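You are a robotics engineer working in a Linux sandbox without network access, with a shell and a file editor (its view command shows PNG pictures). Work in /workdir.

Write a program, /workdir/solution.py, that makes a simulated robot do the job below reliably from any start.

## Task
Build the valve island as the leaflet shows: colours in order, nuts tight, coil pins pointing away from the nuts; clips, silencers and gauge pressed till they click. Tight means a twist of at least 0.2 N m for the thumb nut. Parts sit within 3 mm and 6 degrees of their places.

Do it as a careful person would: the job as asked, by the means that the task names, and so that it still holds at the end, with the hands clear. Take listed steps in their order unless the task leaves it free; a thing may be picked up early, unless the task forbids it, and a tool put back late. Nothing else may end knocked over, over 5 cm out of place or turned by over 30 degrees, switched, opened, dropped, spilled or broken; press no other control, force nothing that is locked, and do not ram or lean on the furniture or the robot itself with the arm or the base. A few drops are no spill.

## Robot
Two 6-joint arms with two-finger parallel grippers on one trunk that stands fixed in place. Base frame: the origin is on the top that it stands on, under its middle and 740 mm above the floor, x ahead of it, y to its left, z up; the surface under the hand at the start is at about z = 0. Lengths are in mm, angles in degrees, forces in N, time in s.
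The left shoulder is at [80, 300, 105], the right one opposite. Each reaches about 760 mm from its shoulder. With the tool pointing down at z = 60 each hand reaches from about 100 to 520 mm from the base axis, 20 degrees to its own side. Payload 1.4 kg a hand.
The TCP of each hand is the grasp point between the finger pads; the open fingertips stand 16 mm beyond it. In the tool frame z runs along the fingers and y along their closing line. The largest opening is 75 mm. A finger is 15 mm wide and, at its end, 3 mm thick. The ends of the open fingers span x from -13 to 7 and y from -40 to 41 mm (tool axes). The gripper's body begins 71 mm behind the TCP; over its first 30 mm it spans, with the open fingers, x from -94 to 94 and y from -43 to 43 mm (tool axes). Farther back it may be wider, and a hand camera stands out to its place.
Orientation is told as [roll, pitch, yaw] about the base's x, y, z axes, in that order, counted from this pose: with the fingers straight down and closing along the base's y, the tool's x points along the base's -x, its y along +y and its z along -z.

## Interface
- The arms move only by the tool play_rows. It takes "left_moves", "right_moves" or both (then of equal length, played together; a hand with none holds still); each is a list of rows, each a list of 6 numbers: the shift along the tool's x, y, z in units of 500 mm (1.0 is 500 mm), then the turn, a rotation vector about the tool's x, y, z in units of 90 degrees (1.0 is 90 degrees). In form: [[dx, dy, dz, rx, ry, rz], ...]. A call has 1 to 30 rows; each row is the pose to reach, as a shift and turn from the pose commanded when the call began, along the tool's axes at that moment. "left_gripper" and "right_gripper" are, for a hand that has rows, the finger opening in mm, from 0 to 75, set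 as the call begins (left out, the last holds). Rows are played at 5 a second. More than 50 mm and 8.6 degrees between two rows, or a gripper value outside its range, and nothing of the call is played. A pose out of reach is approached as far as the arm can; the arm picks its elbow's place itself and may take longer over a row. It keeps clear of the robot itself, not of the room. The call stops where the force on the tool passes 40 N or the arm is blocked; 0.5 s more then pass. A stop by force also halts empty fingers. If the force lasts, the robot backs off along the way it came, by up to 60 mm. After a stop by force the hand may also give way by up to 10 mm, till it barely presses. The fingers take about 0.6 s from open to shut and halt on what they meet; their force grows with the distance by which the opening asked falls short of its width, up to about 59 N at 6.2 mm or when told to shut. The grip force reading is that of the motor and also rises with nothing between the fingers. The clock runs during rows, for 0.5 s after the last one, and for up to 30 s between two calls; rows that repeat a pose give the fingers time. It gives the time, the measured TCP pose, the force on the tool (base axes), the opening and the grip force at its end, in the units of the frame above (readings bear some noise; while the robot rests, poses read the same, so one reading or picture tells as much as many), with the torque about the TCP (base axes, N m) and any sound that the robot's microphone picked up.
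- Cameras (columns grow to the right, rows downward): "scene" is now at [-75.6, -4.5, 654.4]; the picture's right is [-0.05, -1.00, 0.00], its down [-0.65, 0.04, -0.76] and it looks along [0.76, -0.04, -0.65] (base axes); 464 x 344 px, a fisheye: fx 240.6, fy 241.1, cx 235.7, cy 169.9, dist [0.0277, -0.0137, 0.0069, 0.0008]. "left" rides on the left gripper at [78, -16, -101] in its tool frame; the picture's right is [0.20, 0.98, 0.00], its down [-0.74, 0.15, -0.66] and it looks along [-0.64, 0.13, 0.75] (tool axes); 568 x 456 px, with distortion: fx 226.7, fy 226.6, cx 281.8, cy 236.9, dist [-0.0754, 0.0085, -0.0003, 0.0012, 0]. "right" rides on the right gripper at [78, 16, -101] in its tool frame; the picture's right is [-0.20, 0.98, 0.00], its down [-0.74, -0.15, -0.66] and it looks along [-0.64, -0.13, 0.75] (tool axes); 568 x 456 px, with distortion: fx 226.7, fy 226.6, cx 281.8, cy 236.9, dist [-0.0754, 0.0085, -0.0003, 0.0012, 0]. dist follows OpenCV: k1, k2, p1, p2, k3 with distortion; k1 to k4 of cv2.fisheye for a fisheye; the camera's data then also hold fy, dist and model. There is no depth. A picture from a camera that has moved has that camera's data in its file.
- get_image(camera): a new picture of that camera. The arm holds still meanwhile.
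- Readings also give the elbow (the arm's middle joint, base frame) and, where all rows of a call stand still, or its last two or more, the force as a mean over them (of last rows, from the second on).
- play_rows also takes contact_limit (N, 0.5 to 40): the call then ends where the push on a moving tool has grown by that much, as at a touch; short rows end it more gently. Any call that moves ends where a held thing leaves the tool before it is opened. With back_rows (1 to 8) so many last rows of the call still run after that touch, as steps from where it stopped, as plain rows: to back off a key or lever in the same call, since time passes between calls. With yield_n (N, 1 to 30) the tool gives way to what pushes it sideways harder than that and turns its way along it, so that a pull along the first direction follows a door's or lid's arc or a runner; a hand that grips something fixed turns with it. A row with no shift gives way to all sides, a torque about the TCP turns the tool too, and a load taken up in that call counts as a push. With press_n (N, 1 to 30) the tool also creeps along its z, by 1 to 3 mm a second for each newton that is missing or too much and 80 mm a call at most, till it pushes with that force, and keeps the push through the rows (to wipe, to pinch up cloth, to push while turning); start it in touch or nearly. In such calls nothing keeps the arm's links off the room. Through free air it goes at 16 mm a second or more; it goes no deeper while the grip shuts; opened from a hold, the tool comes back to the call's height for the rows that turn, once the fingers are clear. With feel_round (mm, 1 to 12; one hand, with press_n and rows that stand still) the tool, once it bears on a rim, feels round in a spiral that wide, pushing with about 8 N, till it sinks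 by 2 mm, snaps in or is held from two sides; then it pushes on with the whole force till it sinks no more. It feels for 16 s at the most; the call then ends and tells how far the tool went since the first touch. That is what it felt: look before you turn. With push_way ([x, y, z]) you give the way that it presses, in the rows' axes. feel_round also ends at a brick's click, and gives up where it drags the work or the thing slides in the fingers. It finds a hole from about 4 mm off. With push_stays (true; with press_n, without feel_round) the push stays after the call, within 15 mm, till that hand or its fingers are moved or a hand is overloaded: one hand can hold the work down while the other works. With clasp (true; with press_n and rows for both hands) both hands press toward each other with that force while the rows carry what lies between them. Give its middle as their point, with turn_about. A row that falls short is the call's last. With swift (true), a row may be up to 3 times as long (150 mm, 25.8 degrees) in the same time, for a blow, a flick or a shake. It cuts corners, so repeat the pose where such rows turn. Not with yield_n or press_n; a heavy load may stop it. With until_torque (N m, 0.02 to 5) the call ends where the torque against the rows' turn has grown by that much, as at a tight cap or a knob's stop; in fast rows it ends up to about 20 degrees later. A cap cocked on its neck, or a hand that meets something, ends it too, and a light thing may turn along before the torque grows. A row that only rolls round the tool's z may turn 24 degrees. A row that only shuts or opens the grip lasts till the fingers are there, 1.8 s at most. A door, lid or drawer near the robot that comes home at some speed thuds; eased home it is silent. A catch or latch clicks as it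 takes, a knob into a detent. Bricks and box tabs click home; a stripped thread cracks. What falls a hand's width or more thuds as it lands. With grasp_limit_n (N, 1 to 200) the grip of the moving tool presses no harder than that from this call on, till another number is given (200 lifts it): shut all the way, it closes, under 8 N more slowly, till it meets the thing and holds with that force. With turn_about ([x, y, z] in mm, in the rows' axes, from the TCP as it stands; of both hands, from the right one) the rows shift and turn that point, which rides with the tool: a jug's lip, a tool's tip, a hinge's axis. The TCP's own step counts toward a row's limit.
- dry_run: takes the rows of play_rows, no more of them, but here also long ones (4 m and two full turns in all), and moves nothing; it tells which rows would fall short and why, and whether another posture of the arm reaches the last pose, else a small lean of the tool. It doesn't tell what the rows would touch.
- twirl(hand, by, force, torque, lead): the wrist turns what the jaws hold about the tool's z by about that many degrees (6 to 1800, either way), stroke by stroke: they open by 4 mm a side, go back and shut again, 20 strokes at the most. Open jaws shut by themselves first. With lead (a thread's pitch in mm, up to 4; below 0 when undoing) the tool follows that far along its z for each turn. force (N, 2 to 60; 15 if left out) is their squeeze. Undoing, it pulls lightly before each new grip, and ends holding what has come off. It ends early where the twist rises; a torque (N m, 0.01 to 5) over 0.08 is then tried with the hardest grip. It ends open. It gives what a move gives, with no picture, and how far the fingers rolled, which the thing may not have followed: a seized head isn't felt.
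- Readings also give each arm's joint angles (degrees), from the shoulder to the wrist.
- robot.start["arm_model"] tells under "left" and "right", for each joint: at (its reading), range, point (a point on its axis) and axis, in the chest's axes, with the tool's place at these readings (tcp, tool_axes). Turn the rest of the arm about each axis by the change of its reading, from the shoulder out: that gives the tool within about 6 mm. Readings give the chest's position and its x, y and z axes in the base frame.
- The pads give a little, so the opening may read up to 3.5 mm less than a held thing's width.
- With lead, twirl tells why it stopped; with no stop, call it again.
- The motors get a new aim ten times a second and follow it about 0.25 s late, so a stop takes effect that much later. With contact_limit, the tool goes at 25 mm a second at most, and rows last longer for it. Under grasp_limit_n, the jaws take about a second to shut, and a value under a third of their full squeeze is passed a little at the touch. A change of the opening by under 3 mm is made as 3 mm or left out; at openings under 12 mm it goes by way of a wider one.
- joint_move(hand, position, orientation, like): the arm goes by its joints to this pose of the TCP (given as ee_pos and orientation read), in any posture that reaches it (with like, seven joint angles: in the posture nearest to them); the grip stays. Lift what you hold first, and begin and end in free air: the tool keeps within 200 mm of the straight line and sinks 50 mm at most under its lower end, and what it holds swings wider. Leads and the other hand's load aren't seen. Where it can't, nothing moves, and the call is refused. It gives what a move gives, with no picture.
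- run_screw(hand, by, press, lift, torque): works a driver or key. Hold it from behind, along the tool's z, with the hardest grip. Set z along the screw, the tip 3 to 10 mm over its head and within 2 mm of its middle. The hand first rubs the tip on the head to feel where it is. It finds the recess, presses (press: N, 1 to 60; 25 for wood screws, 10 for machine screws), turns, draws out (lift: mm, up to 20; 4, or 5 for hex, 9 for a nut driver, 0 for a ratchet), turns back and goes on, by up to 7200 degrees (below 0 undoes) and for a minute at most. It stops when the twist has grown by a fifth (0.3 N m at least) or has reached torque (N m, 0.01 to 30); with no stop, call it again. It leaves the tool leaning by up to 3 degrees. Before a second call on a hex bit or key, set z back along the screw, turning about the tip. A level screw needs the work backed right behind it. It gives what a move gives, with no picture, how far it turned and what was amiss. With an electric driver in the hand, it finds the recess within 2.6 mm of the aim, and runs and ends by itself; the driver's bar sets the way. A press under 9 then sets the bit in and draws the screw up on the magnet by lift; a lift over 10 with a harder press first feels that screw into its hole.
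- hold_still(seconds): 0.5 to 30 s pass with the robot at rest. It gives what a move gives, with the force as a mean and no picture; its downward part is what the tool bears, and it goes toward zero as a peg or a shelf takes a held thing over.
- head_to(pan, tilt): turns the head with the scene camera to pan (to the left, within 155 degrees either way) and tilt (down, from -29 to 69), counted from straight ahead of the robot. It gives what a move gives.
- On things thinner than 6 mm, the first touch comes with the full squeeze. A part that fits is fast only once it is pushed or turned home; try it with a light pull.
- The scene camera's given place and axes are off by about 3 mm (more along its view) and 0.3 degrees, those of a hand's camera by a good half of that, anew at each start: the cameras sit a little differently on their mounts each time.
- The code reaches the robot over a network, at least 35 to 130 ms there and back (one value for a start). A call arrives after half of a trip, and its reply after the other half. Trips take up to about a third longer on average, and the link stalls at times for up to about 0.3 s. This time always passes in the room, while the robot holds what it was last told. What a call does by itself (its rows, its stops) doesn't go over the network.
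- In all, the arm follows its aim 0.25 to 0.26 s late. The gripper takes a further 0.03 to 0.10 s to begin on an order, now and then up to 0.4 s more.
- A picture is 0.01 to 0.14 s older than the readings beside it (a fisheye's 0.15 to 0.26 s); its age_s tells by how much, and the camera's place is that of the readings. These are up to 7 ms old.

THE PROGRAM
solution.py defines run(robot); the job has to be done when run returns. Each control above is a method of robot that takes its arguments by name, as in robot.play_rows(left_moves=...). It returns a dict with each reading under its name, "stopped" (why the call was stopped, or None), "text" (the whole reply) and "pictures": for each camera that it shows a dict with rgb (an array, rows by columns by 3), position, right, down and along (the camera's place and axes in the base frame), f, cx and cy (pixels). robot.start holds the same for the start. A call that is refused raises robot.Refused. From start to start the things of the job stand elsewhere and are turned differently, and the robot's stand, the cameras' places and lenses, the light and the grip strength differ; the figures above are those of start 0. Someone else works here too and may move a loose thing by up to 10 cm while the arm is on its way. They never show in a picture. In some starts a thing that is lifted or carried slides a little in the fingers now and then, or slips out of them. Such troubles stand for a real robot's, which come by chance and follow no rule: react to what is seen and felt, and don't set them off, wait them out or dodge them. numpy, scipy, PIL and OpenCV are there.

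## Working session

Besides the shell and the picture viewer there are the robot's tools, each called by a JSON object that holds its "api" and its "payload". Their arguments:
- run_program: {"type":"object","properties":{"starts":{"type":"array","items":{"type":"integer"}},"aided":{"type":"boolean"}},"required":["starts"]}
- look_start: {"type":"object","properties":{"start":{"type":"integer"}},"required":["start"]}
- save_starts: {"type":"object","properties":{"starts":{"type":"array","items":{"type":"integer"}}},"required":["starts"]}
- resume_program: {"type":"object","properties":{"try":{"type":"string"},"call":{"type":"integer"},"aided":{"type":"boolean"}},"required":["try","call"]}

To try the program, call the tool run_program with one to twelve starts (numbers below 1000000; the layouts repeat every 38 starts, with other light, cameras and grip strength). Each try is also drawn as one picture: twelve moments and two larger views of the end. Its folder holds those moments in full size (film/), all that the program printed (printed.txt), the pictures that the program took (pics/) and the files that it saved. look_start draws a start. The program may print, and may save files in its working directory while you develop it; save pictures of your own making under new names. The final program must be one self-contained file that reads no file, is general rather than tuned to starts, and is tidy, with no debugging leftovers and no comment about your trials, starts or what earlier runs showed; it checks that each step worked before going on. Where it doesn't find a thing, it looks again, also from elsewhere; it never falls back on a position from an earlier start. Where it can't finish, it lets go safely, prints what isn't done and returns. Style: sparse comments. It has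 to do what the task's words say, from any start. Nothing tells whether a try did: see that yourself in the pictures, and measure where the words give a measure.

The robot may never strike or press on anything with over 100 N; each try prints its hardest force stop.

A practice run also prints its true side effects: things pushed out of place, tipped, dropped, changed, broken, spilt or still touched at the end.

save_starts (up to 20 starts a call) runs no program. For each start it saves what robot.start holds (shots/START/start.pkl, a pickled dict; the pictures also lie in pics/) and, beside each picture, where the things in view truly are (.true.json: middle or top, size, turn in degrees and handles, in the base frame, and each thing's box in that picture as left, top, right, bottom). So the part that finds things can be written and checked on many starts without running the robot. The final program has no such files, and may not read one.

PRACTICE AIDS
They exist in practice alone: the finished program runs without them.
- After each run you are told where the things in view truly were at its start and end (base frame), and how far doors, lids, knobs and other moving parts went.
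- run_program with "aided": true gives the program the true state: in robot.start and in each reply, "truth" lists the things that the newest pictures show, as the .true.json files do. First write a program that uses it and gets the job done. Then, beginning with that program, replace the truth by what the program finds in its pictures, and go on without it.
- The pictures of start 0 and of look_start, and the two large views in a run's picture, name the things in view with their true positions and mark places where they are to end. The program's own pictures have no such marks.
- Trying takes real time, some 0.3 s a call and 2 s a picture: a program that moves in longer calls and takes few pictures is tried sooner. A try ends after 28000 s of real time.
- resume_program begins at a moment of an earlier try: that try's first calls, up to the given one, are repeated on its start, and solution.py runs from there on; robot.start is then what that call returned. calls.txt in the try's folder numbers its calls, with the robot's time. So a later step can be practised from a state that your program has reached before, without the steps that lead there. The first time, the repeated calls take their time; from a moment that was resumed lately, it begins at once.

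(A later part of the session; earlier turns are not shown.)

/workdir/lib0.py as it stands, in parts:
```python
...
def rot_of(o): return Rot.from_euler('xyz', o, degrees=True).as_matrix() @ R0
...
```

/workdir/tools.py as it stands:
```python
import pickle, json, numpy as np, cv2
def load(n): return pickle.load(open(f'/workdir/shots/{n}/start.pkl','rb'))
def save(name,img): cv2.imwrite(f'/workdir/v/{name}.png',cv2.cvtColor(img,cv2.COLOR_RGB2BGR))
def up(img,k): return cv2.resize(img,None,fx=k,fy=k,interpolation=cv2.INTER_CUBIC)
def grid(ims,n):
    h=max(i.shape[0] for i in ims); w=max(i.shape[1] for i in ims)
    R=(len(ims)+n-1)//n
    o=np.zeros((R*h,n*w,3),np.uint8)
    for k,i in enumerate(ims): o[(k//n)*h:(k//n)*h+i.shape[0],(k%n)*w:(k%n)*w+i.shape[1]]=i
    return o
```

View /workdir/v/a.png

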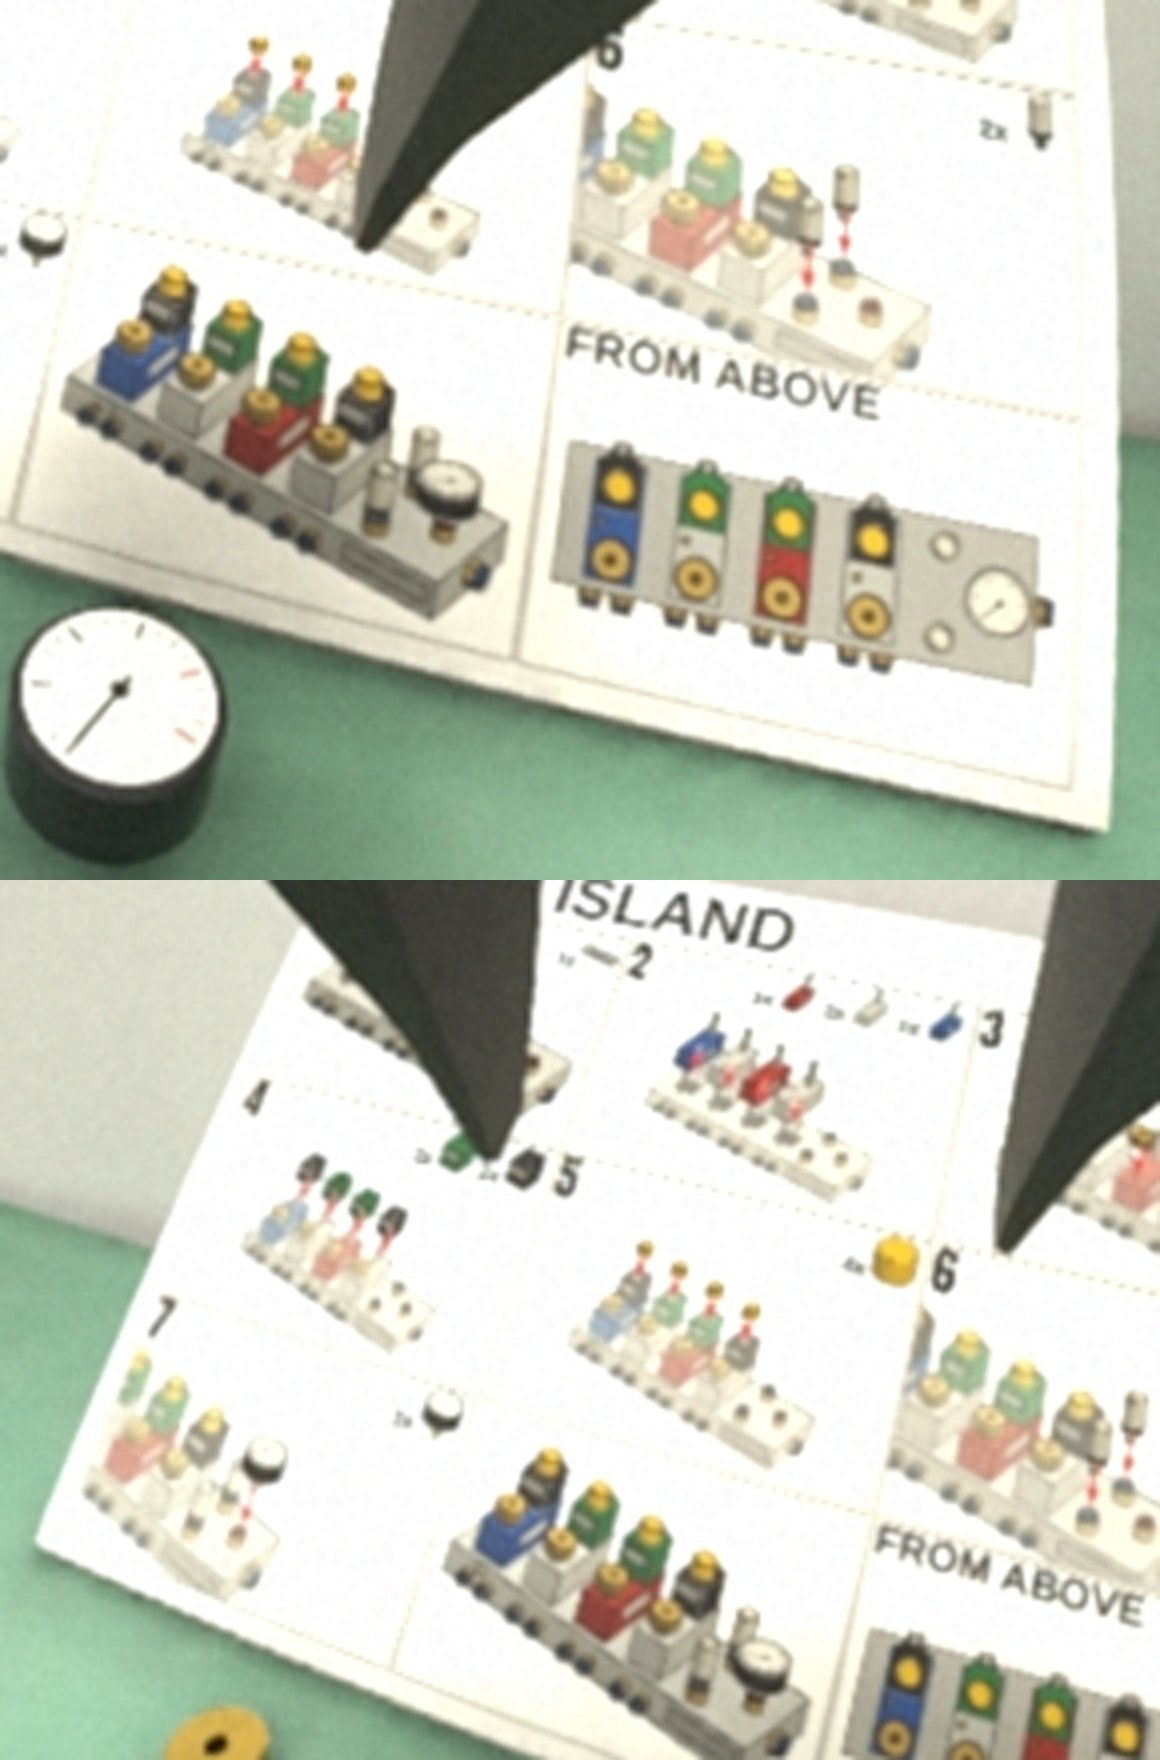

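View /workdir/v/b.png

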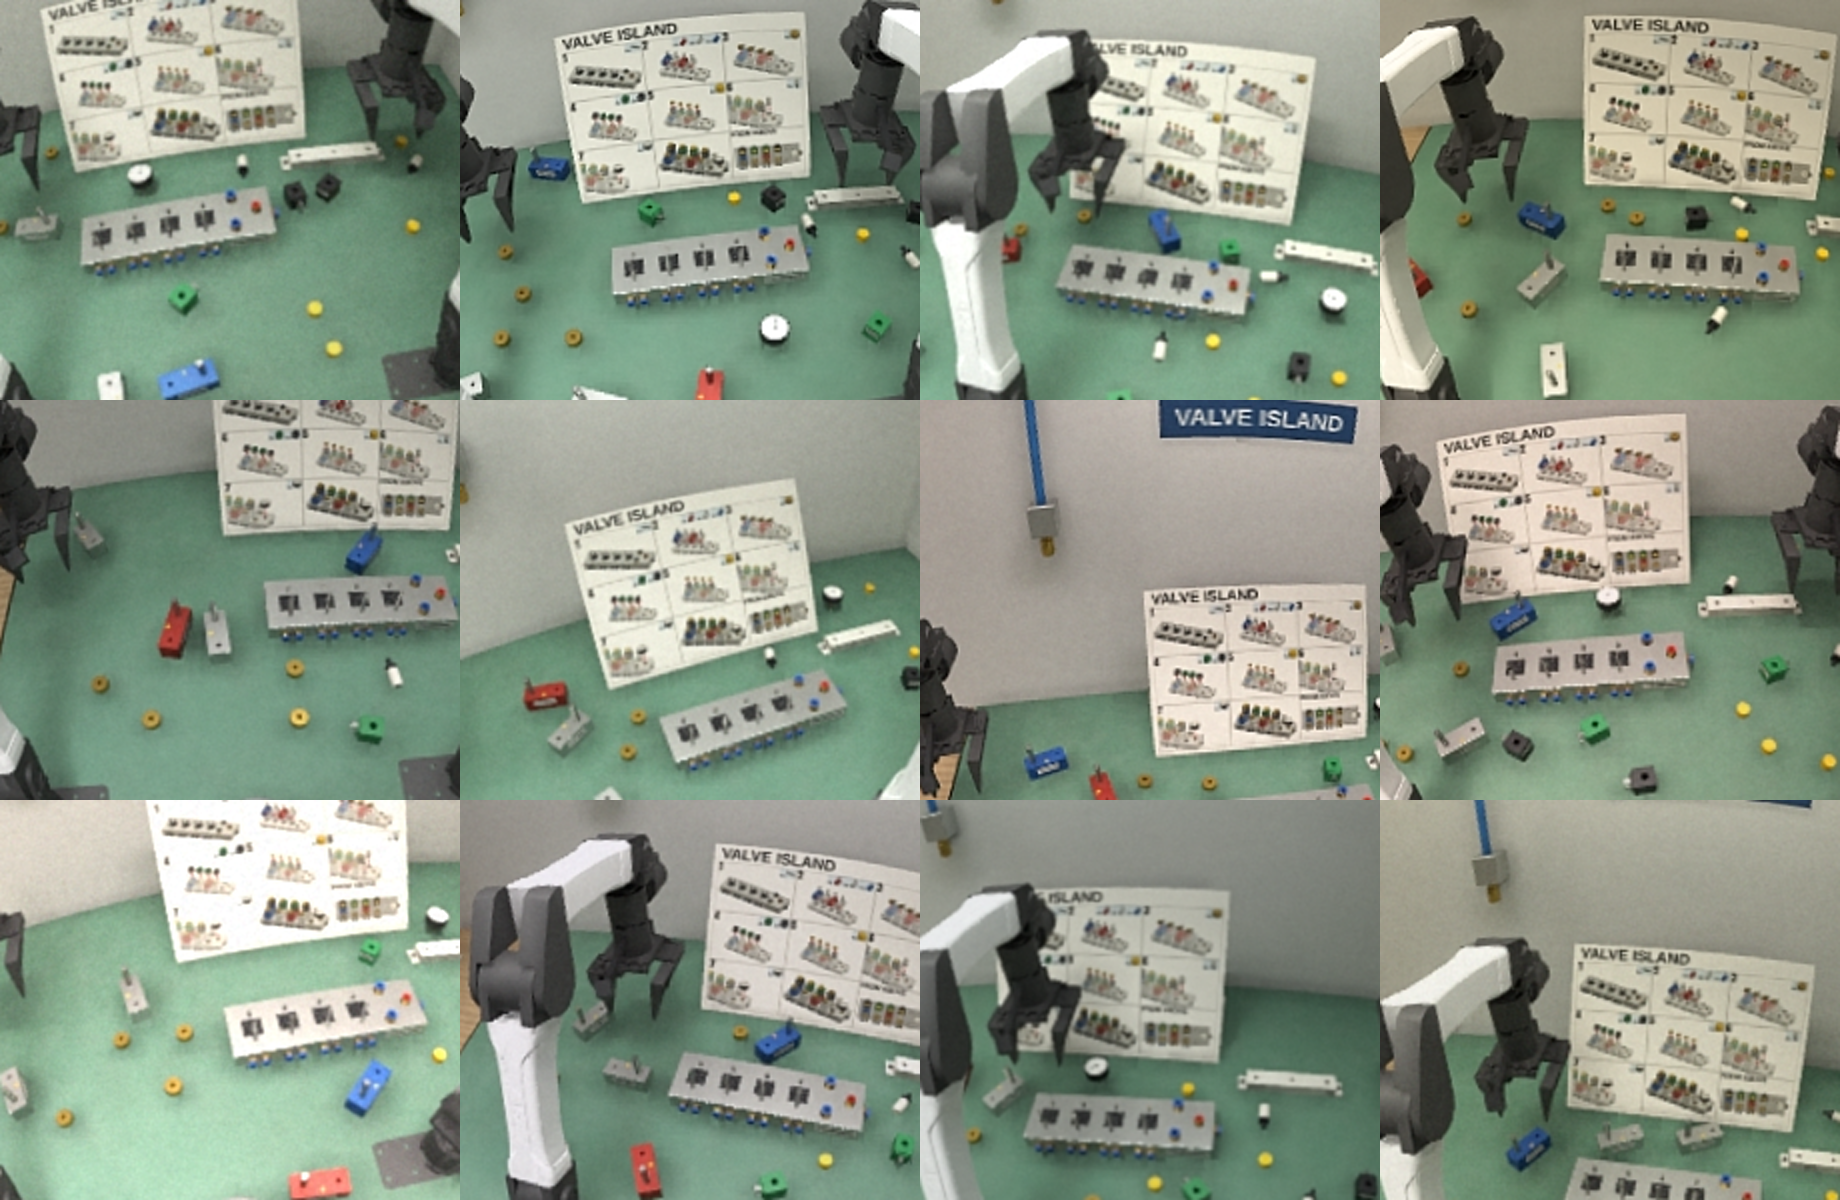

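```bash
cd /workdir; python3 -c "import torch" ; python3 -c "import numba"; python3 -c "import sklearn"; python3 -c "import matplotlib; print('mpl')"; which gcc cc; python3 --version; pip list 2>/dev/null | head -40
cat > kin_chk.py <<'E'
from tools import *
from lib0 import *
for n in [0,2,12]:
    s=load(n)
    for h in ['left','right']:
        m=s['arm_model'][h]; P=np.array(m['point']); A=np.array(m['axis']); t=np.array(m['tcp']); T=np.array(m['tool_axes'])
        print(h,m['at'],m['range'] if n==0 else '')
        print('  L1',np.linalg.norm(P[3]-P[1]),'L2',np.linalg.norm(P[4]-P[3]), 'r0',np.linalg.norm((P[1]-P[0])[:2]))
        u=np.cross(A[5],A[4]); print('  j4->j5',(P[5]-P[4])@u,(P[5]-P[4])@A[4],'j5->tcp',T@(t-P[5]), 'tcp diff', t+[0,0,105]-s[h+'_ee_pos'], s['chest position'])
        p=s['pictures'][h]; R=rot_of(s[h+'_orientation'])
        print('  cam',R.T@(p['position']-s[h+'_ee_pos']),np.round(R.T@p['right'],4),np.round(R.T@p['down'],4),np.round(R.T@p['along'],4))
E
python3 kin_chk.py
```

```text
Python 3.13.15
left [0.67, 24.9, 0.0, 75.76, 79.2, 88.95, 1.08] [[-148.0, 173.0], [-88.0, 118.0], [0.0, 0.0], [2.0, 175.0], [-88.0, 88.0], [2.0, 178.0], [-118.0, 118.0]]
  L1 264.01732897671695 L2 252.28894149367707 r0 20.00224987345174
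  j4->j5 -73.99459160999997 -0.0354600000000001 j5->tcp [ 83.57053   0.76322 166.33702] tcp diff [0.2 0.1 0.1] [0.1, -0.0, 105.0]
  cam [  77.72206287  -15.9050801  -101.34914588] [ 2.043e-01  9.789e-01 -7.000e-04] [-0.7387  0.1538 -0.6563] [-0.6423  0.1346  0.7546]
right [-52.55, 3.62, 0.0, 101.71, 76.27, 90.59, -51.67] [[-148.0, 173.0], [-88.0, 118.0], [0.0, 0.0], [2.0, 175.0], [-88.0, 88.0], [2.0, 178.0], [-118.0, 118.0]]
  L1 264.0236731810237 L2 252.2469821425025 r0 20.041207548448757
  j4->j5 74.02845679300002 0.04034999999996103 j5->tcp [ 68.54438  30.93198 166.29676] tcp diff [ 0.2  0.  -0.1] [0.1, -0.0, 105.0]
  cam [  76.90773722   16.41748716 -100.57587221] [-2.012e-01  9.796e-01  4.000e-04] [-0.7388 -0.1516 -0.6567] [-0.6432 -0.1324  0.7541]
left [0.62, 25.07, 0.0, 73.08, 82.14, 89.04, 0.94] 
  L1 264.0403757003841 L2 252.3176767489745 r0 20.00099997500125
  j4->j5 -73.99831338000003 0.02231999999996616 j5->tcp [ 83.53608   0.6589  166.2494 ] tcp diff [ 0.1  0.  -0.1] [-0.1, -0.2, 104.8]
  cam [  77.30893318  -15.97088951 -101.43332559] [ 0.2038  0.979  -0.0012] [-0.7382  0.1529 -0.6571] [-0.6431  0.1347  0.7538]
right [0.54, 25.2, 0.0, 72.44, 82.25, 88.78, 1.04] 
  L1 264.02306717406344 L2 252.24896431898387 r0 20.00099997500125
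  j4->j5 73.981776948 0.027759999999977025 j5->tcp [ 83.49669  -0.76921 166.29983] tcp diff [0. 0. 0.] [-0.1, -0.2, 104.8]
  cam [  77.94629496   15.83380985 -100.82671059] [-2.024e-01  9.793e-01 -8.000e-04] [-0.7384 -0.1532 -0.6568] [-0.6432 -0.1324  0.7542]
left [0.66, 24.8, 0.0, 76.34, 78.68, 88.83, 1.17] 
  L1 264.030339165786 L2 252.27893292940655 r0 20.00224987345174
  j4->j5 -74.01806596699998 0.05658999999996574 j5->tcp [ 83.47981   0.72768 166.29536] tcp diff [-0.1  0.   0. ] [0.1, -0.0, 105.1]
  cam [  77.9731421   -16.44524246 -101.45064372] [ 2.025e-01  9.793e-01 -1.000e-04] [-0.7391  0.1528 -0.6561] [-0.6424  0.1329  0.7547]
right [-62.05, 22.83, 0.0, 79.14, 78.47, 89.93, -60.82] 
  L1 264.04492042074963 L2 252.24777501496416 r0 20.041207548448764
  j4->j5 74.000172567 -0.05066000000002644 j5->tcp [ 63.24788  34.44836 166.32735] tcp diff [-0.1  0.1 -0.1] [0.1, -0.0, 105.1]
  cam [  77.29235558   16.19281643 -100.32020965] [-2.038e-01  9.790e-01  1.000e-04] [-0.7376 -0.1535 -0.6576] [-0.6437 -0.1342  0.7534]Traceback (most recent call last):
  File "<string>", line 1, in <module>
    import torch
ModuleNotFoundError: No module named 'torch'
Traceback (most recent call last):
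  File "<string>", line 1, in <module>
    import numba
ModuleNotFoundError: No module named 'numba'
Traceback (most recent call last):
  File "<string>", line 1, in <module>
    import sklearn
ModuleNotFoundError: No module named 'sklearn'
Traceback (most recent call last):
  File "<string>", line 1, in <module>
    import matplotlib; print('mpl')
    ^^^^^^^^^^^^^^^^^
ModuleNotFoundError: No module named 'matplotlib'
which: no gcc in (/usr/local/sbin:/usr/local/bin:/usr/sbin:/usr/bin:/sbin:/bin)
which: no cc in (/usr/local/sbin:/usr/local/bin:/usr/sbin:/usr/bin:/sbin:/bin)
```

```bash
cd /workdir; cat > lib0.py <<'E'
import numpy as np, cv2, time, pickle, os
from scipy.spatial.transform import Rotation as Rot
R0 = np.diag([-1., 1., -1.])
def rot_of(o): return Rot.from_euler('xyz', o, degrees=True).as_matrix() @ R0
def ori_of(R): return Rot.from_matrix(R @ R0).as_euler('xyz', degrees=True)
def Rx(a): c,s=np.cos(np.radians(a)),np.sin(np.radians(a)); return np.array([[1,0,0],[0,c,-s],[0,s,c]])
def Ry(a): c,s=np.cos(np.radians(a)),np.sin(np.radians(a)); return np.array([[c,0,s],[0,1,0],[-s,0,c]])
def Rz(a): c,s=np.cos(np.radians(a)),np.sin(np.radians(a)); return np.array([[c,-s,0],[s,c,0],[0,0,1]])
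BASE={'left':np.array([60.,300,105]),'right':np.array([60.,-300,105])}
TOOL=np.array([44.,0,166.3])
def canon(h,q):
    s=1 if h=='left' else -1
    return np.array([-s*q[0],q[1],q[3],q[4],s*(q[5]-90),s*q[6]])
def fk(h,a):
    H=Rz(a[0]); P=Ry(a[1]+a[2]+a[3]-180)
    R=H@P@Rx(a[4])@Rz(a[5])@R0
    w=BASE[h]+H@(np.array([20.,0,0])+Ry(a[1])@[0,0,264.]+Ry(a[1]+a[2])@[-60.,0,245]+P@[0,0,-74.])
    return w+R@TOOL,R
def ik(h,p,R):
    w=np.asarray(p,float)-R@TOOL-BASE[h]
    hd=np.degrees(np.arctan2(w[1],w[0]))
    pitch,j5,j6=Rot.from_matrix(Rz(-hd)@R@R0).as_euler('YXZ',degrees=True)
    v=np.array([np.hypot(w[0],w[1])-20,0,w[2]])+Ry(pitch)@[0,0,74.]
    L1,L2=264.,np.hypot(60,245); d=np.hypot(v[0],v[2])
    c=(d*d-L1*L1-L2*L2)/(2*L1*L2)
    if abs(c)>1: return None
    e=np.arccos(c)
    q2=np.degrees(np.arctan2(v[0],v[2])-np.arctan2(L2*np.sin(e),L1+L2*np.cos(e)))
    q3=np.degrees(e+np.arctan2(60,245))
    return np.array([hd,q2,q3,pitch+180-q2-q3,j5,j6])
def ok(a): return a is not None and -88<a[1]<118 and 15<a[2]<175 and abs(a[3])<88 and abs(a[4])<88 and abs(a[5])<118
class X:
    def __init__(s, robot):
        s.r = robot; s.last = dict(robot.start); s.log=[]; s.cmd={}
    def note(s, out, tag=''):
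        s.last.update({k:v for k,v in out.items()})
        o=dict(out); o.pop('text',None)
        s.log.append((tag,dict(s.last) if tag.startswith('pic') else o,dict(s.cmd)))
        return out
    def pose(s, h): return np.array(s.last[h+'_ee_pos'], float), rot_of(s.last[h+'_orientation'])
    def jm(s,h,p,o):
        out=s.r.joint_move(hand=h,position=list(map(float,p)),orientation=list(map(float,o)))
        s.cmd[h]=(np.array(p,float),rot_of(o)); s.note(out,'jm')
        print('jm', h, p, o, '->', out[h+'_ee_pos'], out[h+'_orientation'], out[h+'_force'], out['stopped'], 't', out['time'])
        return out
    def rows(s, h, p, R, step=40., astep=7., hold=0):
        p0, Rc = s.cmd[h]
        d = Rc.T @ (np.array(p, float)-p0); w = Rot.from_matrix(Rc.T @ R).as_rotvec(degrees=True)
        n = int(max(1, np.ceil(np.linalg.norm(d)/step), np.ceil(np.linalg.norm(w)/astep)))
        n = min(n,30-hold)
        rows = [[float(v) for v in list(d*k/n/500)+list(w*k/n/90)] for k in range(1, n+1)]
        return rows + [rows[-1]]*hold
    def goR(s, h, p, R, grip=None, step=40., hold=0, quiet=False, tag='go', **kw):
        if not ok(ik(h,p,R)): print('UNREACH',h,p,ori_of(R),ik(h,p,R)); return None
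        a = {h+'_moves': s.rows(h, p, R, step, hold=hold)}
        if grip is not None: a[h+'_gripper'] = grip
        out = s.r.play_rows(**a, **kw)
        s.cmd[h]=(np.array(p,float),R); s.note(out, tag)
        if not quiet or out['stopped']: print('go', h, np.round(p,1), np.round(ori_of(R),1), '->', out[h+'_ee_pos'], out[h+'_orientation'], out[h+'_force'], out[h+'_width'], out['stopped'], 't', out['time'], [k for k in out if 'reach' in k])
        return out
    def go(s,h,p,o,*a,**k): return s.goR(h,p,rot_of(o),*a,**k)
    def pic(s, c, tag=''):
        return s.note(s.r.get_image(camera=c), 'pic '+tag)
    def dump(s): pickle.dump(s.log, open('log.pkl','wb'))
E
cat > kin_chk.py <<'E'
from tools import *
from lib0 import *
E=[]
for n in range(38):
    s=load(n)
    for h in ['left','right']:
        m=s['arm_model'][h]; a=canon(h,m['at']); p,R=fk(h,a)
        Rr=rot_of(s[h+'_orientation'])
        E.append(np.r_[Rr.T@(s[h+'_ee_pos']-p),Rot.from_matrix(R.T@Rr).as_rotvec(degrees=True), ik(h,s[h+'_ee_pos'],Rr)-a])
E=np.array(E); np.set_printoptions(precision=2,suppress=True)
print(E[::2].mean(0),E[::2].std(0));print(E[1::2].mean(0),E[1::2].std(0))
for pitch in [0,-10,-20,-30,-45]:
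  for z in [10,60,100,130,160,200]:
    rs=[r for r in range(0,800,5) if ok(ik('left',[60+r,300,z],rot_of([0,pitch,0])))]
    print(pitch,z,(rs[0],rs[-1]) if rs else None,end='; ')
  print()
E
python3 kin_chk.py
```

```text
[-0.    0.03 -0.02  0.    0.01  0.    0.    0.01 -0.01  0.01 -0.   -0.01] [0.12 0.11 0.1  0.03 0.03 0.03 0.02 0.04 0.07 0.05 0.03 0.03]
[ 0.   -0.   -0.03 -0.    0.01  0.01  0.    0.01 -0.02  0.02 -0.01 -0.01] [0.14 0.1  0.12 0.03 0.03 0.03 0.03 0.04 0.06 0.04 0.03 0.03]
0 10 (0, 465); 0 60 (5, 440); 0 100 (35, 410); 0 130 (70, 375); 0 160 (125, 320); 0 200 None; 
-10 10 (0, 510); -10 60 (15, 490); -10 100 (35, 470); -10 130 (60, 445); -10 160 (90, 415); -10 200 (160, 345); 
-20 10 (20, 555); -20 60 (20, 535); -20 100 (35, 520); -20 130 (50, 500); -20 160 (70, 480); -20 200 (110, 440); 
-30 10 (60, 600); -30 60 (50, 580); -30 100 (50, 565); -30 130 (50, 550); -30 160 (55, 530); -30 200 (80, 500); 
-45 10 (130, 660); -45 60 (105, 650); -45 100 (90, 635); -45 130 (90, 620); -45 160 (90, 605); -45 200 (90, 580); 
```

```bash
cd /workdir; cat > e2.py <<'E'
def run(robot):
    x = X(robot)
    rng=np.random.default_rng(0)
    for h,c in (('left',[330,150,140]),('right',[350,-200,130])):
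        c=np.array(c,float)
        x.jm(h,c,[0,-15,0])
        for ax in range(3):
            for d in [10,20,18,16,14,12,10,8,6,4,2,0,-5,-3,-1,1,3,5,0]:
                p=c.copy(); p[ax]+=d
                x.go(h,p,[0,-15,0],quiet=True,tag='id')
        x.note(robot.hold_still(seconds=2),'hold')
        for k in range(40):
            p=c+rng.uniform(-1,1,3)*[60,80,20]*(1 if k%4==0 else 0.1)
            o=np.array([0,-15,0])+rng.uniform(-1,1,3)*[10,10,60]*(1 if k%4==0 else 0.05)
            x.go(h,p,o,quiet=True,tag='id',hold=k%2)
        x.note(robot.hold_still(seconds=2),'hold')
    h='left'
    for p,o in [([330,150,140],[0,-15,0]),([380,180,110],[0,-10,0]),([380,100,110],[0,-10,0]),([380,40,100],[0,-10,0]),([400,60,110],[0,0,-45]),([350,50,110],[0,0,-80]),([380,250,110],[0,0,-60]),([380,200,110],[0,0,60]),([380,90,110],[0,0,50]),([330,160,90],[0,-40,0]),([330,60,90],[0,-40,0]),([430,150,110],[0,-5,0])]:
        if x.go(h,p,o,hold=1): x.pic(h,'man')
    x.dump()
E
cat lib0.py e2.py > solution.py
```

```text
(no output)
```

{"api": "run_program", "payload": {"starts": [2], "aided": true}}

```text
start 2: the program ran to its end; ended at 235 s after 221 calls; force stops 0; side effects: none; picture: runs/005_start2/film.png
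truly, at the start (base frame, mm): blue pilot valve middle [141.0, 606.0, 35.0], turned -52.0 degrees; black valve coil middle [230.0, 98.0, 15.0], turned 82.0 degrees; silver pilot valve middle [178.0, 220.0, 35.0], turned 31.0 degrees; green valve coil middle [320.0, -41.0, 15.0], turned 155.0 degrees; red pilot valve middle [378.0, 428.0, 35.0], turned 65.0 degrees; green valve coil middle [239.0, -69.0, 15.0], turned -112.0 degrees; silver pilot valve middle [82.0, 425.0, 35.0], turned -7.0 degrees; black valve coil middle [340.0, -117.0, 15.0], turned 111.0 degrees; coil clip middle [151.0, -80.0, 7.0], turned 46.0 degrees; thumb nut middle [310.0, 515.0, 9.0], turned -162.0 degrees; coil clip middle [133.0, -138.0, 7.0], turned 131.0 degrees; thumb nut middle [481.0, 246.0, 9.0], turned 85.0 degrees; thumb nut middle [562.0, 635.0, 9.0], turned 11.0 degrees; coil clip middle [433.0, 65.0, 7.0], turned 167.0 degrees; plug-in silencer middle [554.0, -143.0, 9.0], turned -15.0 degrees; plug-in silencer middle [317.0, -247.0, 9.0], turned -1.0 degrees
truly, at the end (base frame, mm): blue pilot valve middle [141.0, 606.0, 35.0], turned -52.0 degrees; black valve coil middle [230.0, 98.0, 15.0], turned 82.0 degrees; silver pilot valve middle [178.0, 220.0, 35.0], turned 31.0 degrees; green valve coil middle [320.0, -41.0, 15.0], turned 155.0 degrees; red pilot valve middle [378.0, 428.0, 35.0], turned 65.0 degrees; green valve coil middle [239.0, -69.0, 15.0], turned -112.0 degrees; silver pilot valve middle [82.0, 425.0, 35.0], turned -7.0 degrees; black valve coil middle [340.0, -117.0, 15.0], turned 111.0 degrees; coil clip middle [151.0, -80.0, 7.0], turned 46.0 degrees; thumb nut middle [310.0, 515.0, 9.0], turned -162.0 degrees; coil clip middle [133.0, -138.0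, 7.0], turned 131.0 degrees; thumb nut middle [481.0, 246.0, 9.0], turned 85.0 degrees; coil clip middle [281.0, -128.0, 7.0], turned 53.0 degrees; thumb nut middle [562.0, 635.0, 9.0], turned 11.0 degrees; coil clip middle [433.0, 65.0, 7.0], turned 167.0 degrees; plug-in silencer middle [554.0, -143.0, 9.0], turned -15.0 degrees
jm left [330. 150. 140.] [0, -15, 0] -> [323.8, 148.7, 142.3] [-0.4, -12.8, -2.9] [5.2, -1.9, 4.3] None t 1.1
UNREACH left [343.84621338 131.38840868 159.88839743] [  9.61670678 -11.28916031  18.05511315] [-32.31004276  20.35099291  71.79811842  88.17887492  14.78576684
  51.36040962]
jm right [ 350. -200.  130.] [0, -15, 0] -> [341.9, -198.9, 132.2] [0.7, -12.3, 2.0] [4.9, 0.8, 3.4] None t 108.5
go left [330 150 140] [  0. -15.   0.] -> [324.8, 151.7, 138.3] [0.8, -13.9, 0.4] [-4.9, 1.3, -3.9] 74.9 None t 213.6 []
go left [380 180 110] [  0. -10.   0.] -> [370.5, 185.9, 108.6] [1.2, -9.1, 0.8] [-8.4, 2.5, -3.4] 74.9 None t 214.9 []
go left [380 100 110] [  0. -10.   0.] -> [377.5, 99.1, 111.1] [-1.3, -10.6, -0.9] [-9.0, 6.5, -4.8] 74.9 None t 216.2 []
go left [380  40 100] [  0. -10.   0.] -> [377.9, 38.4, 101.4] [-1.2, -10.1, -0.7] [-9.5, 7.9, -5.5] 74.9 None t 217.6 []
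UNREACH left [400, 60, 110] [  0.   0. -45.] [-36.14962553  48.32735788  39.37515433  92.29748778   0.
  -8.85037447]
go left [350  50 110] [  0.   0. -80.] -> [355.5, 53.3, 114.5] [1.6, -0.7, -78.4] [-3.1, 4.3, -2.2] 74.9 None t 220.9 []
go left [380 250 110] [  0.   0. -60.] -> [383.0, 253.2, 104.9] [-0.5, 1.7, -59.3] [10.0, -2.1, 2.7] 74.9 None t 223.0 []
go left [380 200 110] [ 0.  0. 60.] -> [381.1, 201.6, 104.9] [1.8, -0.1, 58.7] [10.5, -1.9, 3.0] 74.9 None t 227.5 []
go left [380  90 110] [ 0.  0. 50.] -> [379.8, 92.7, 114.8] [-0.7, -0.6, 49.2] [-9.7, 4.9, -4.8] 74.9 None t 229.0 []
go left [330 160  90] [  0. -40.   0.] -> [329.1, 160.0, 87.0] [-0.7, -38.2, 1.1] [6.1, -4.1, 3.0] 74.9 None t 231.9 []
go left [330  60  90] [  0. -40.   0.] -> [326.7, 71.3, 90.5] [3.5, -40.3, -2.5] [-3.2, 6.0, -1.5] 74.9 None t 233.4 []
go left [430 150 110] [ 0. -5.  0.] -> [433.2, 154.2, 113.5] [0.8, -7.0, 1.0] [-12.3, 3.1, -4.5] 74.9 None t 235.3 []
```

```bash
cd /workdir; cat > an1.py <<'E'
from tools import *
from lib0 import *
np.set_printoptions(precision=2,suppress=True,linewidth=200)
L=pickle.load(open('runs/005_start2/log.pkl','rb'))
def jac(h,a):
    p,R=fk(h,a); J=np.zeros((6,6))
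    for i in range(6):
        b=a.copy(); b[i]+=0.01; p2,R2=fk(h,b)
        J[:3,i]=(p2-p)/1000/np.radians(.01); J[3:,i]=Rot.from_matrix(R2@R.T).as_rotvec()/np.radians(.01)
    return J
h='left'
prev=None
for k,(tag,o,cmd) in enumerate(L[:75]):
    a=ik(h,o[h+'_ee_pos'],rot_of(o[h+'_orientation'])); c=ik(h,*cmd[h])
    tau=jac(h,a).T@np.r_[o[h+'_force'],o[h+'_wrist_torque']]
    if k<20 or k>56: print(tag,cmd[h][0],np.array(o[h+'_ee_pos']),'dc',c-prev if prev is not None else '','e',c-a,'tau',tau)
    prev=c
E
python3 an1.py
```

```text
jm [330. 150. 140.] [323.8 148.7 142.3] dc  e [ 0.03 -0.58  1.23 -2.13  1.97  2.62] tau [ 0.23 -0.89 -2.23 -1.25  0.02  0.02]
id [340. 150. 140.] [330.3 150.5 141.7] dc [ 0.88  1.89 -2.07  0.07 -0.2  -0.86] e [ 0.34  1.11 -0.79 -1.17  0.77 -0.14] tau [-0.21  0.61  2.34  1.81 -0.2  -0.11]
id [350. 150. 140.] [339.4 151.8 139.2] dc [ 0.83  1.92 -2.17  0.15 -0.19 -0.81] e [ 0.24  1.08 -1.33 -1.07  0.49 -0.77] tau [-0.5   1.35  3.3   2.17 -0.38  0.01]
id [348. 150. 140.] [339.5 151.8 139.2] dc [-0.16 -0.39  0.44 -0.04  0.04  0.16] e [ 0.07  0.67 -0.87 -1.1   0.55 -0.5 ] tau [-0.38  0.79  2.18  1.52 -0.25 -0.04]
id [346. 150. 140.] [339.4 151.7 139.3] dc [-0.16 -0.39  0.44 -0.03  0.04  0.16] e [-0.07  0.29 -0.42 -1.16  0.59 -0.37] tau [-0.02  0.41  1.24  0.97 -0.09 -0.03]
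id [344. 150. 140.] [339.1 151.3 139.3] dc [-0.17 -0.38  0.43 -0.03  0.04  0.16] e [-0.2  -0.03 -0.06 -1.12  0.73 -0.14] tau [-0.01  0.34  0.38  0.16 -0.06 -0.04]
id [342. 150. 140.] [338.7 150.7 139.3] dc [-0.17 -0.38  0.43 -0.03  0.04  0.16] e [-0.21 -0.31  0.26 -1.05  0.71 -0.02] tau [ 0.44 -0.12 -0.71 -0.44  0.15 -0.04]
id [340. 150. 140.] [338.6 150.7 139.2] dc [-0.17 -0.38  0.43 -0.02  0.04  0.17] e [-0.37 -0.67  0.63 -1.04  0.77  0.23] tau [-0.03 -0.3  -1.2  -0.83 -0.09  0.06]
id [338. 150. 140.] [338.5 150.7 139.2] dc [-0.17 -0.38  0.42 -0.02  0.04  0.17] e [-0.53 -1.04  1.03 -1.05  0.8   0.39] tau [ 0.11 -0.6  -2.27 -1.57 -0.01  0.07]
id [336. 150. 140.] [337.6 150.4 138. ] dc [-0.17 -0.38  0.42 -0.02  0.04  0.17] e [-0.59 -1.47  1.25 -1.04  0.84  0.52] tau [ 0.09 -0.87 -2.69 -1.74  0.    0.07]
id [334. 150. 140.] [336.5 149.1 138.2] dc [-0.18 -0.38  0.41 -0.01  0.04  0.17] e [-0.46 -1.77  1.62 -1.09  0.88  0.69] tau [ 0.28 -0.66 -2.92 -2.13  0.09  0.02]
id [332. 150. 140.] [333.8 148.9 137.7] dc [-0.18 -0.38  0.41 -0.01  0.04  0.17] e [-0.4  -1.73  1.46 -1.07  0.9   0.52] tau [ 0.36 -0.84 -3.21 -2.27  0.09  0.09]
id [330. 150. 140.] [331.6 150.2 138.2] dc [-0.18 -0.38  0.41 -0.01  0.04  0.18] e [-0.57 -1.47  1.27 -1.03  0.89  0.7 ] tau [ 0.51 -0.56 -2.85 -2.18  0.19  0.01]
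id [325. 150. 140.] [326.5 150.2 137. ] dc [-0.46 -0.94  1.   -0.    0.1   0.45] e [-0.63 -1.59  1.1  -0.9   1.03  0.83] tau [ 0.5  -0.99 -3.11 -2.04  0.25 -0.04]
id [327. 150. 140.] [326.5 150.3 137.1] dc [ 0.18  0.37 -0.4  -0.   -0.04 -0.18] e [-0.41 -1.25  0.77 -0.98  0.89  0.62] tau [ 0.26 -0.22 -1.86 -1.47  0.07  0.03]
id [329. 150. 140.] [326.7 150.4 137.1] dc [ 0.18  0.37 -0.4   0.   -0.04 -0.18] e [-0.27 -0.91  0.4  -0.99  0.84  0.37] tau [ 0.32 -0.18 -1.13 -0.82  0.09  0.  ]
id [331. 150. 140.] [327.3 150.9 137.3] dc [ 0.18  0.38 -0.4   0.01 -0.04 -0.18] e [-0.22 -0.59  0.11 -1.03  0.8   0.23] tau [-0.21  0.18 -0.15 -0.2  -0.17  0.04]
id [333. 150. 140.] [327.6 151.2 137.3] dc [ 0.18  0.38 -0.41  0.01 -0.04 -0.18] e [-0.12 -0.24 -0.27 -1.02  0.76  0.03] tau [-0.3   0.72  1.26  0.68 -0.24 -0.03]
id [335. 150. 140.] [327.7 151.1 137.4] dc [ 0.18  0.38 -0.41  0.01 -0.04 -0.17] e [ 0.06  0.11 -0.62 -1.04  0.71 -0.15] tau [ 0.12  0.72  1.99  1.38 -0.04 -0.14]
id [330. 150. 140.] [327.2 150.4 137.4] dc [-0.45 -0.94  1.02 -0.02  0.1   0.44] e [-0.19 -0.73  0.28 -0.96  0.77  0.31] tau [-0.26  0.01 -0.19 -0.1  -0.23 -0.03]
id [330. 150. 140.] [328.5 149.1 140.8] dc [ 0.   -0.08  1.22 -1.15  0.    0.  ] e [-0.08  0.2  -0.03 -0.15  0.67 -0.02] tau [ 0.22  0.19  0.75  0.58  0.01 -0.09]
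hold [330. 150. 140.] [328.5 149.  140.8] dc [0. 0. 0. 0. 0. 0.] e [-0.07  0.19 -0.02 -0.15  0.66 -0.03] tau [ 0.41  0.33  0.79  0.49  0.15 -0.12]
id [346.44 113.17 121.64] [344.4 115.2 133. ] dc [-0.03  2.39  2.17 -2.65 -0.7  49.02] e [-0.06  0.96  1.45 -1.61  0.01  2.32] tau [ 0.4  -1.17 -1.41 -0.36  0.12 -0.01]
id [331.28 153.67 140.17] [330.5 151.8 129.7] dc [  0.62  -2.21  -2.41   2.77   0.14 -52.46] e [ 0.13 -1.13 -1.08  0.85  0.18 -1.13] tau [-0.13  1.51  1.57  0.14 -0.11  0.1 ]
id [334.29 142.54 140.92] [334.4 143.2 140.3] dc [-1.14  1.63 -1.98  0.55  0.29  4.25] e [-0.22  0.47 -0.7   0.77  0.45  1.1 ] tau [ 0.41  1.22  2.72  1.51  0.23 -0.28]
id [327.6  148.76 138.11] [333.  143.7 139.3] dc [ 0.36 -2.16  3.01 -1.01  0.11  0.24] e [ 0.11 -1.61  2.02 -0.37  0.55  0.65] tau [ 0.22 -0.87 -2.94 -2.12  0.09  0.05]
id [332.26 148.22 138.54] [333.1 143.8 139.4] dc [ 0.02  1.03 -1.2   0.08  0.13 -1.98] e [ 0.15 -0.63  0.89 -0.32  0.68 -0.96] tau [ 0.31  0.08 -0.44 -0.5   0.05  0.09]
id [329.83 156.23 141.74] [333.6 149.2 139.8] dc [ 1.27 -1.42  0.82  0.33 -0.62 -1.2 ] e [ 0.64 -1.55  1.24  0.08  0.06 -1.19] tau [-0.43 -1.01 -3.01 -2.08 -0.35  0.35]
id [331.13 147.41 139.57] [332.2 145.5 140.2] dc [-1.67  1.22 -0.85 -0.    1.43  3.41] e [-0.31 -0.29  0.45  0.05  1.13  0.75] tau [ 0.4   0.2  -0.12 -0.26  0.13 -0.11]
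id [280.08 203.22 151.48] [288.1 199.4 149.7] dc [  6.45  -6.7    4.24  11.62 -16.23 -59.36] e [ 0.51 -0.95  0.59  1.58 -1.17 -2.29] tau [-0.35 -0.73 -2.51 -1.7  -0.2   0.01]
id [328.03 144.4  139.8 ] [318.3 150.  138.4] dc [ -7.17   6.29  -3.82 -12.02  15.53  56.69] e [-0.48  0.87 -1.16 -1.31  1.22  1.37] tau [ 0.54  1.09  2.95  1.95  0.26 -0.31]
id [328.85 145.18 138.36] [321.4 148.5 138.6] dc [0.31 0.15 0.14 0.11 0.56 3.34] e [-0.19  0.96 -0.92 -0.81  0.86  0.99] tau [ 0.2   0.82  2.26  1.56  0.06 -0.26]
id [326.39 157.07 139.46] [325.1 155.2 138.4] dc [ 2.04 -1.69  1.56  0.12 -0.69 -0.49] e [ 0.38 -0.6   0.44 -0.55  0.12  0.09] tau [-0.58 -0.37 -1.6  -1.17 -0.29  0.11]
id [322.85 222.73 140.  ] [331.1 216.1 138.9] dc [13.25 -4.26  3.86  8.52  4.53 43.8 ] e [ 0.35 -1.43  1.1   1.36  1.    1.8 ] tau [-0.3  -0.63 -2.77 -2.14 -0.29  0.27]
id [335.39 149.36 141.03] [328.6 158.5 138.7] dc [-13.93   6.91  -7.08  -7.87  -4.18 -43.95] e [-0.41  1.12 -1.68 -0.8  -1.15 -1.22] tau [ 0.05  0.97  3.07  2.18  0.03 -0.11]
id [328.98 153.75 140.84] [328.1 157.5 138.7] dc [-0.18 -1.84  2.05 -0.38  0.55 -0.18] e [-0.29 -0.66  0.29 -1.04 -0.62 -0.8 ] tau [ 0.56 -0.25 -0.93 -0.57  0.32  0.1 ]
id [335.13 157.49 138.06] [329.9 160.1 138.9] dc [ 1.43  1.44 -0.97  0.25 -0.5   0.03] e [ 0.54  0.7  -0.54 -0.83 -1.1  -0.67] tau [-0.49  0.91  2.66  1.81 -0.25 -0.05]
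id [287.85 225.62 155.6 ] [293.8 222.8 159.1] dc [  5.04 -17.36  12.72   0.83  -3.76 -38.79] e [ 0.45 -0.55  1.07  0.57 -1.19 -2.41] tau [-0.47 -0.71 -2.36 -1.57 -0.21  0.2 ]
```

```bash
cd /workdir; cat >> tools.py <<'E'
def plot(series,w=600,h=300,title='',line=False):
    im=np.full((h,w,3),255,np.uint8)
    xs=np.concatenate([np.asarray(s[0],float) for s in series]); ys=np.concatenate([np.asarray(s[1],float) for s in series])
    x0,x1,y0,y1=xs.min(),xs.max()+1e-9,ys.min(),ys.max()+1e-9
    f=lambda x,y:(int(45+(x-x0)/(x1-x0)*(w-55)),int(h-20-(y-y0)/(y1-y0)*(h-40)))
    for t in np.linspace(0,1,5):
        x=x0+t*(x1-x0); y=y0+t*(y1-y0)
        cv2.line(im,f(x,y0),f(x,y1),(225,)*3); cv2.line(im,f(x0,y),f(x1,y),(225,)*3)
        cv2.putText(im,'%.3g'%x,(f(x,y0)[0]-20,h-5),0,.35,(0,0,0)); cv2.putText(im,'%.3g'%y,(2,f(x0,y)[1]),0,.35,(0,0,0))
    cols=[(200,0,0),(0,0,220),(0,150,0),(200,120,0),(150,0,150),(0,150,150)]
    for k,s in enumerate(series):
        pts=[f(x,y) for x,y in zip(s[0],s[1])]
        for p in pts: cv2.circle(im,p,2,cols[k%6],-1)
        if line: cv2.polylines(im,[np.array(pts)],False,cols[k%6])
    cv2.putText(im,title,(50,12),0,.45,(0,0,0))
    return im
E
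cat >> lib0.py <<'E'
def jac(h,a):
    p,R=fk(h,a); J=np.zeros((6,6))
    for i in range(6):
        b=a.copy(); b[i]+=0.01; p2,R2=fk(h,b)
        J[:3,i]=(p2-p)/1000/np.radians(.01); J[3:,i]=Rot.from_matrix(R2@R.T).as_rotvec()/np.radians(.01)
    return J
E
cat > an1.py <<'E'
from tools import *
from lib0 import *
np.set_printoptions(precision=2,suppress=True,linewidth=200)
L=pickle.load(open('runs/005_start2/log.pkl','rb'))
ims=[]
for h in ['left','right']:
  D=[]
  for k,(tag,o,cmd) in enumerate(L):
    if tag!='id' or ('right' in cmd)!=(h=='right'): continue
    a=ik(h,o[h+'_ee_pos'],rot_of(o[h+'_orientation'])); c=ik(h,*cmd[h]); J=jac(h,a)
    D.append((a,c,J,np.array(o[h+'_force']),np.array(o[h+'_wrist_torque'])))
  A=np.array([d[0] for d in D]); C=np.array([d[1] for d in D]); E=C-A
  # find k such that F = -M k e
  for name,Mf in [('full',lambda J:np.linalg.inv(J.T)[:3]),('pinv',lambda J:np.linalg.pinv(J[:3].T))]:
    M=np.concatenate([-Mf(d[2])*np.radians(d[1]-d[0]) for d in D]); y=np.concatenate([d[3] for d in D])
    k=np.linalg.lstsq(M,y,rcond=None)[0]; print(h,name,k,(M@k-y).std())
  T=np.array([d[2].T@np.r_[d[3],d[4]] for d in D])
  print(np.linalg.lstsq(np.c_[np.radians(E),np.ones(len(E))],T,rcond=None)[0].T)
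  for j in range(6): ims.append(plot([(np.clip(np.diff(A[:,j]),-3,3),E[1:,j])],300,250,f'{h} j{j} e vs da'))
save('a',grid(ims,6))
E
python3 an1.py
```

```text
left full [43.35 44.2  42.15 -0.82  6.01  3.1 ] 1.1601521749578547
left pinv [ 59.03  32.81 189.79  10.61  -4.73  17.48] 1.4746703043592169
[[-45.69   3.82   1.91   2.39  -2.17   0.34   0.03]
 [ -0.68  -6.32 -46.43   2.11   6.18  -0.76   0.13]
 [  1.6   39.96 -89.11   0.29  13.6   -4.38   0.25]
 [  0.24  44.02 -45.09  -3.43   7.12  -4.15   0.18]
 [-26.43   0.54   0.09   0.7   -5.34   1.42  -0.01]
 [  7.79  -3.23   3.2   -0.48  -1.66  -2.35  -0.02]]
right full [40.74 37.61 50.56 -2.53 -0.16  5.93] 1.1395142071919704
right pinv [ 49.14  34.33 218.69  11.72   2.7  102.27] 1.3706729699474776
[[-39.86   2.37   2.5   -1.34   1.25   1.89   0.07]
 [ -2.37  -1.65 -47.3    3.49   1.63   1.19   0.3 ]
 [ -4.01  52.51 -92.38   3.89   5.92   1.26   0.7 ]
 [  0.34  53.73 -44.96  -1.31   4.58   0.58   0.47]
 [-22.72   1.92   2.8    0.35  -5.54   3.33   0.04]
 [  4.01   2.82  -3.72  -0.97   0.55  -6.66   0.03]]
```

View /workdir/v/a.png

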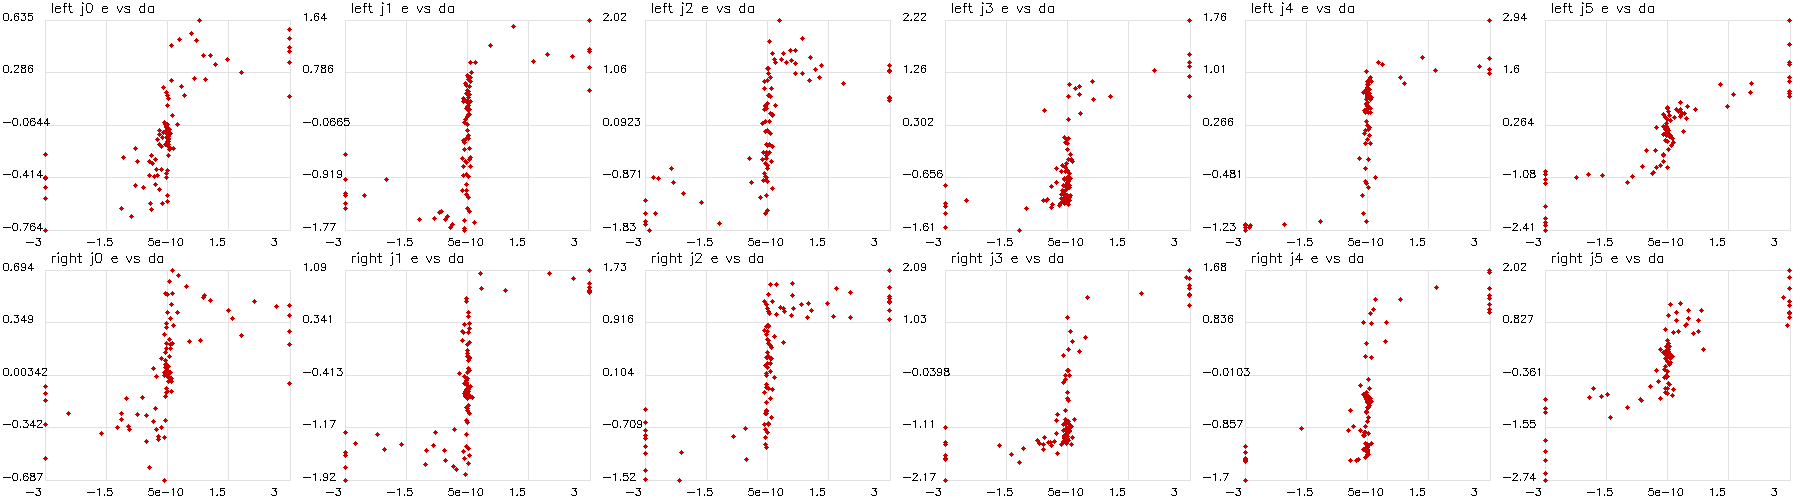

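```bash
cd /workdir; cat > an1.py <<'E'
from tools import *
from lib0 import *
from scipy.optimize import least_squares
np.set_printoptions(precision=3,suppress=True,linewidth=200)
L=pickle.load(open('runs/005_start2/log.pkl','rb'))
for h in ['left','right']:
  D=[]
  for k,(tag,o,cmd) in enumerate(L):
    if tag!='id' or ('right' in cmd)!=(h=='right'): continue
    a=ik(h,o[h+'_ee_pos'],rot_of(o[h+'_orientation'])); c=ik(h,*cmd[h]); J=jac(h,a)
    D.append((a,c,J,np.array(o[h+'_force']),np.array(o[h+'_wrist_torque'])))
  def f(x,mode):
    r=[]
    for a,c,J,F,T in D:
        tau=-x[:6]*np.radians(c-a)+x[6:12]
        if mode==0:
            S=np.diag([1,1,1,x[13],x[13],x[13]]); Js=S@J
            w=S@np.linalg.solve(Js@Js.T+x[12]**2*np.eye(6),Js@tau)
        else:
            W=np.diag([1,1,1,x[13],x[13],x[13]]); 
            w=np.linalg.solve(J@W@W@J.T+np.diag([x[12]**2]*3+[x[14]**2]*3),J@W@W@tau)
        r.append(np.r_[w[:3]-F,(w[3:]-T)*10])
    return np.concatenate(r)
  for mode in (0,1):
    s=least_squares(f,np.r_[80,80,80,10,10,10,np.zeros(6),0.05,1,0.05],args=(mode,))
    print(h,mode,s.x,s.fun.reshape(-1,6).std(0))
ims=[o['pictures']['left']['rgb'][::-1,::-1] for t,o,c in L if t=='pic man']
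save('a',grid(ims[:9],3))
E
python3 an1.py
```

```text
left 0 [ 56.419  32.885 184.919  12.28   18.35   64.432   0.638   1.23   -1.049   1.323  -1.283  -0.835   0.      0.      0.05 ] [1.718 1.268 1.372 0.714 0.82  0.434]
left 1 [ 23.608  15.454  93.446 -14.224   6.137   4.223   0.136   0.269  -0.012   0.173   0.032  -0.021  -0.001 -53.932   2.028] [4.244 2.543 1.357 1.133 1.795 0.399]
right 0 [ 54.084  31.977 212.909   9.759  14.112  71.935  -0.292   0.794  -0.464   0.878   0.708   0.362  -0.     -0.      0.05 ] [1.803 0.843 1.236 0.715 0.759 0.466]
right 1 [ 17.386  -7.131  58.541 -28.325   7.622   7.429   0.012   0.175  -0.174   0.089  -0.002  -0.015   0.001  23.419   1.253] [4.02  1.719 2.29  0.85  1.59  0.533]
```

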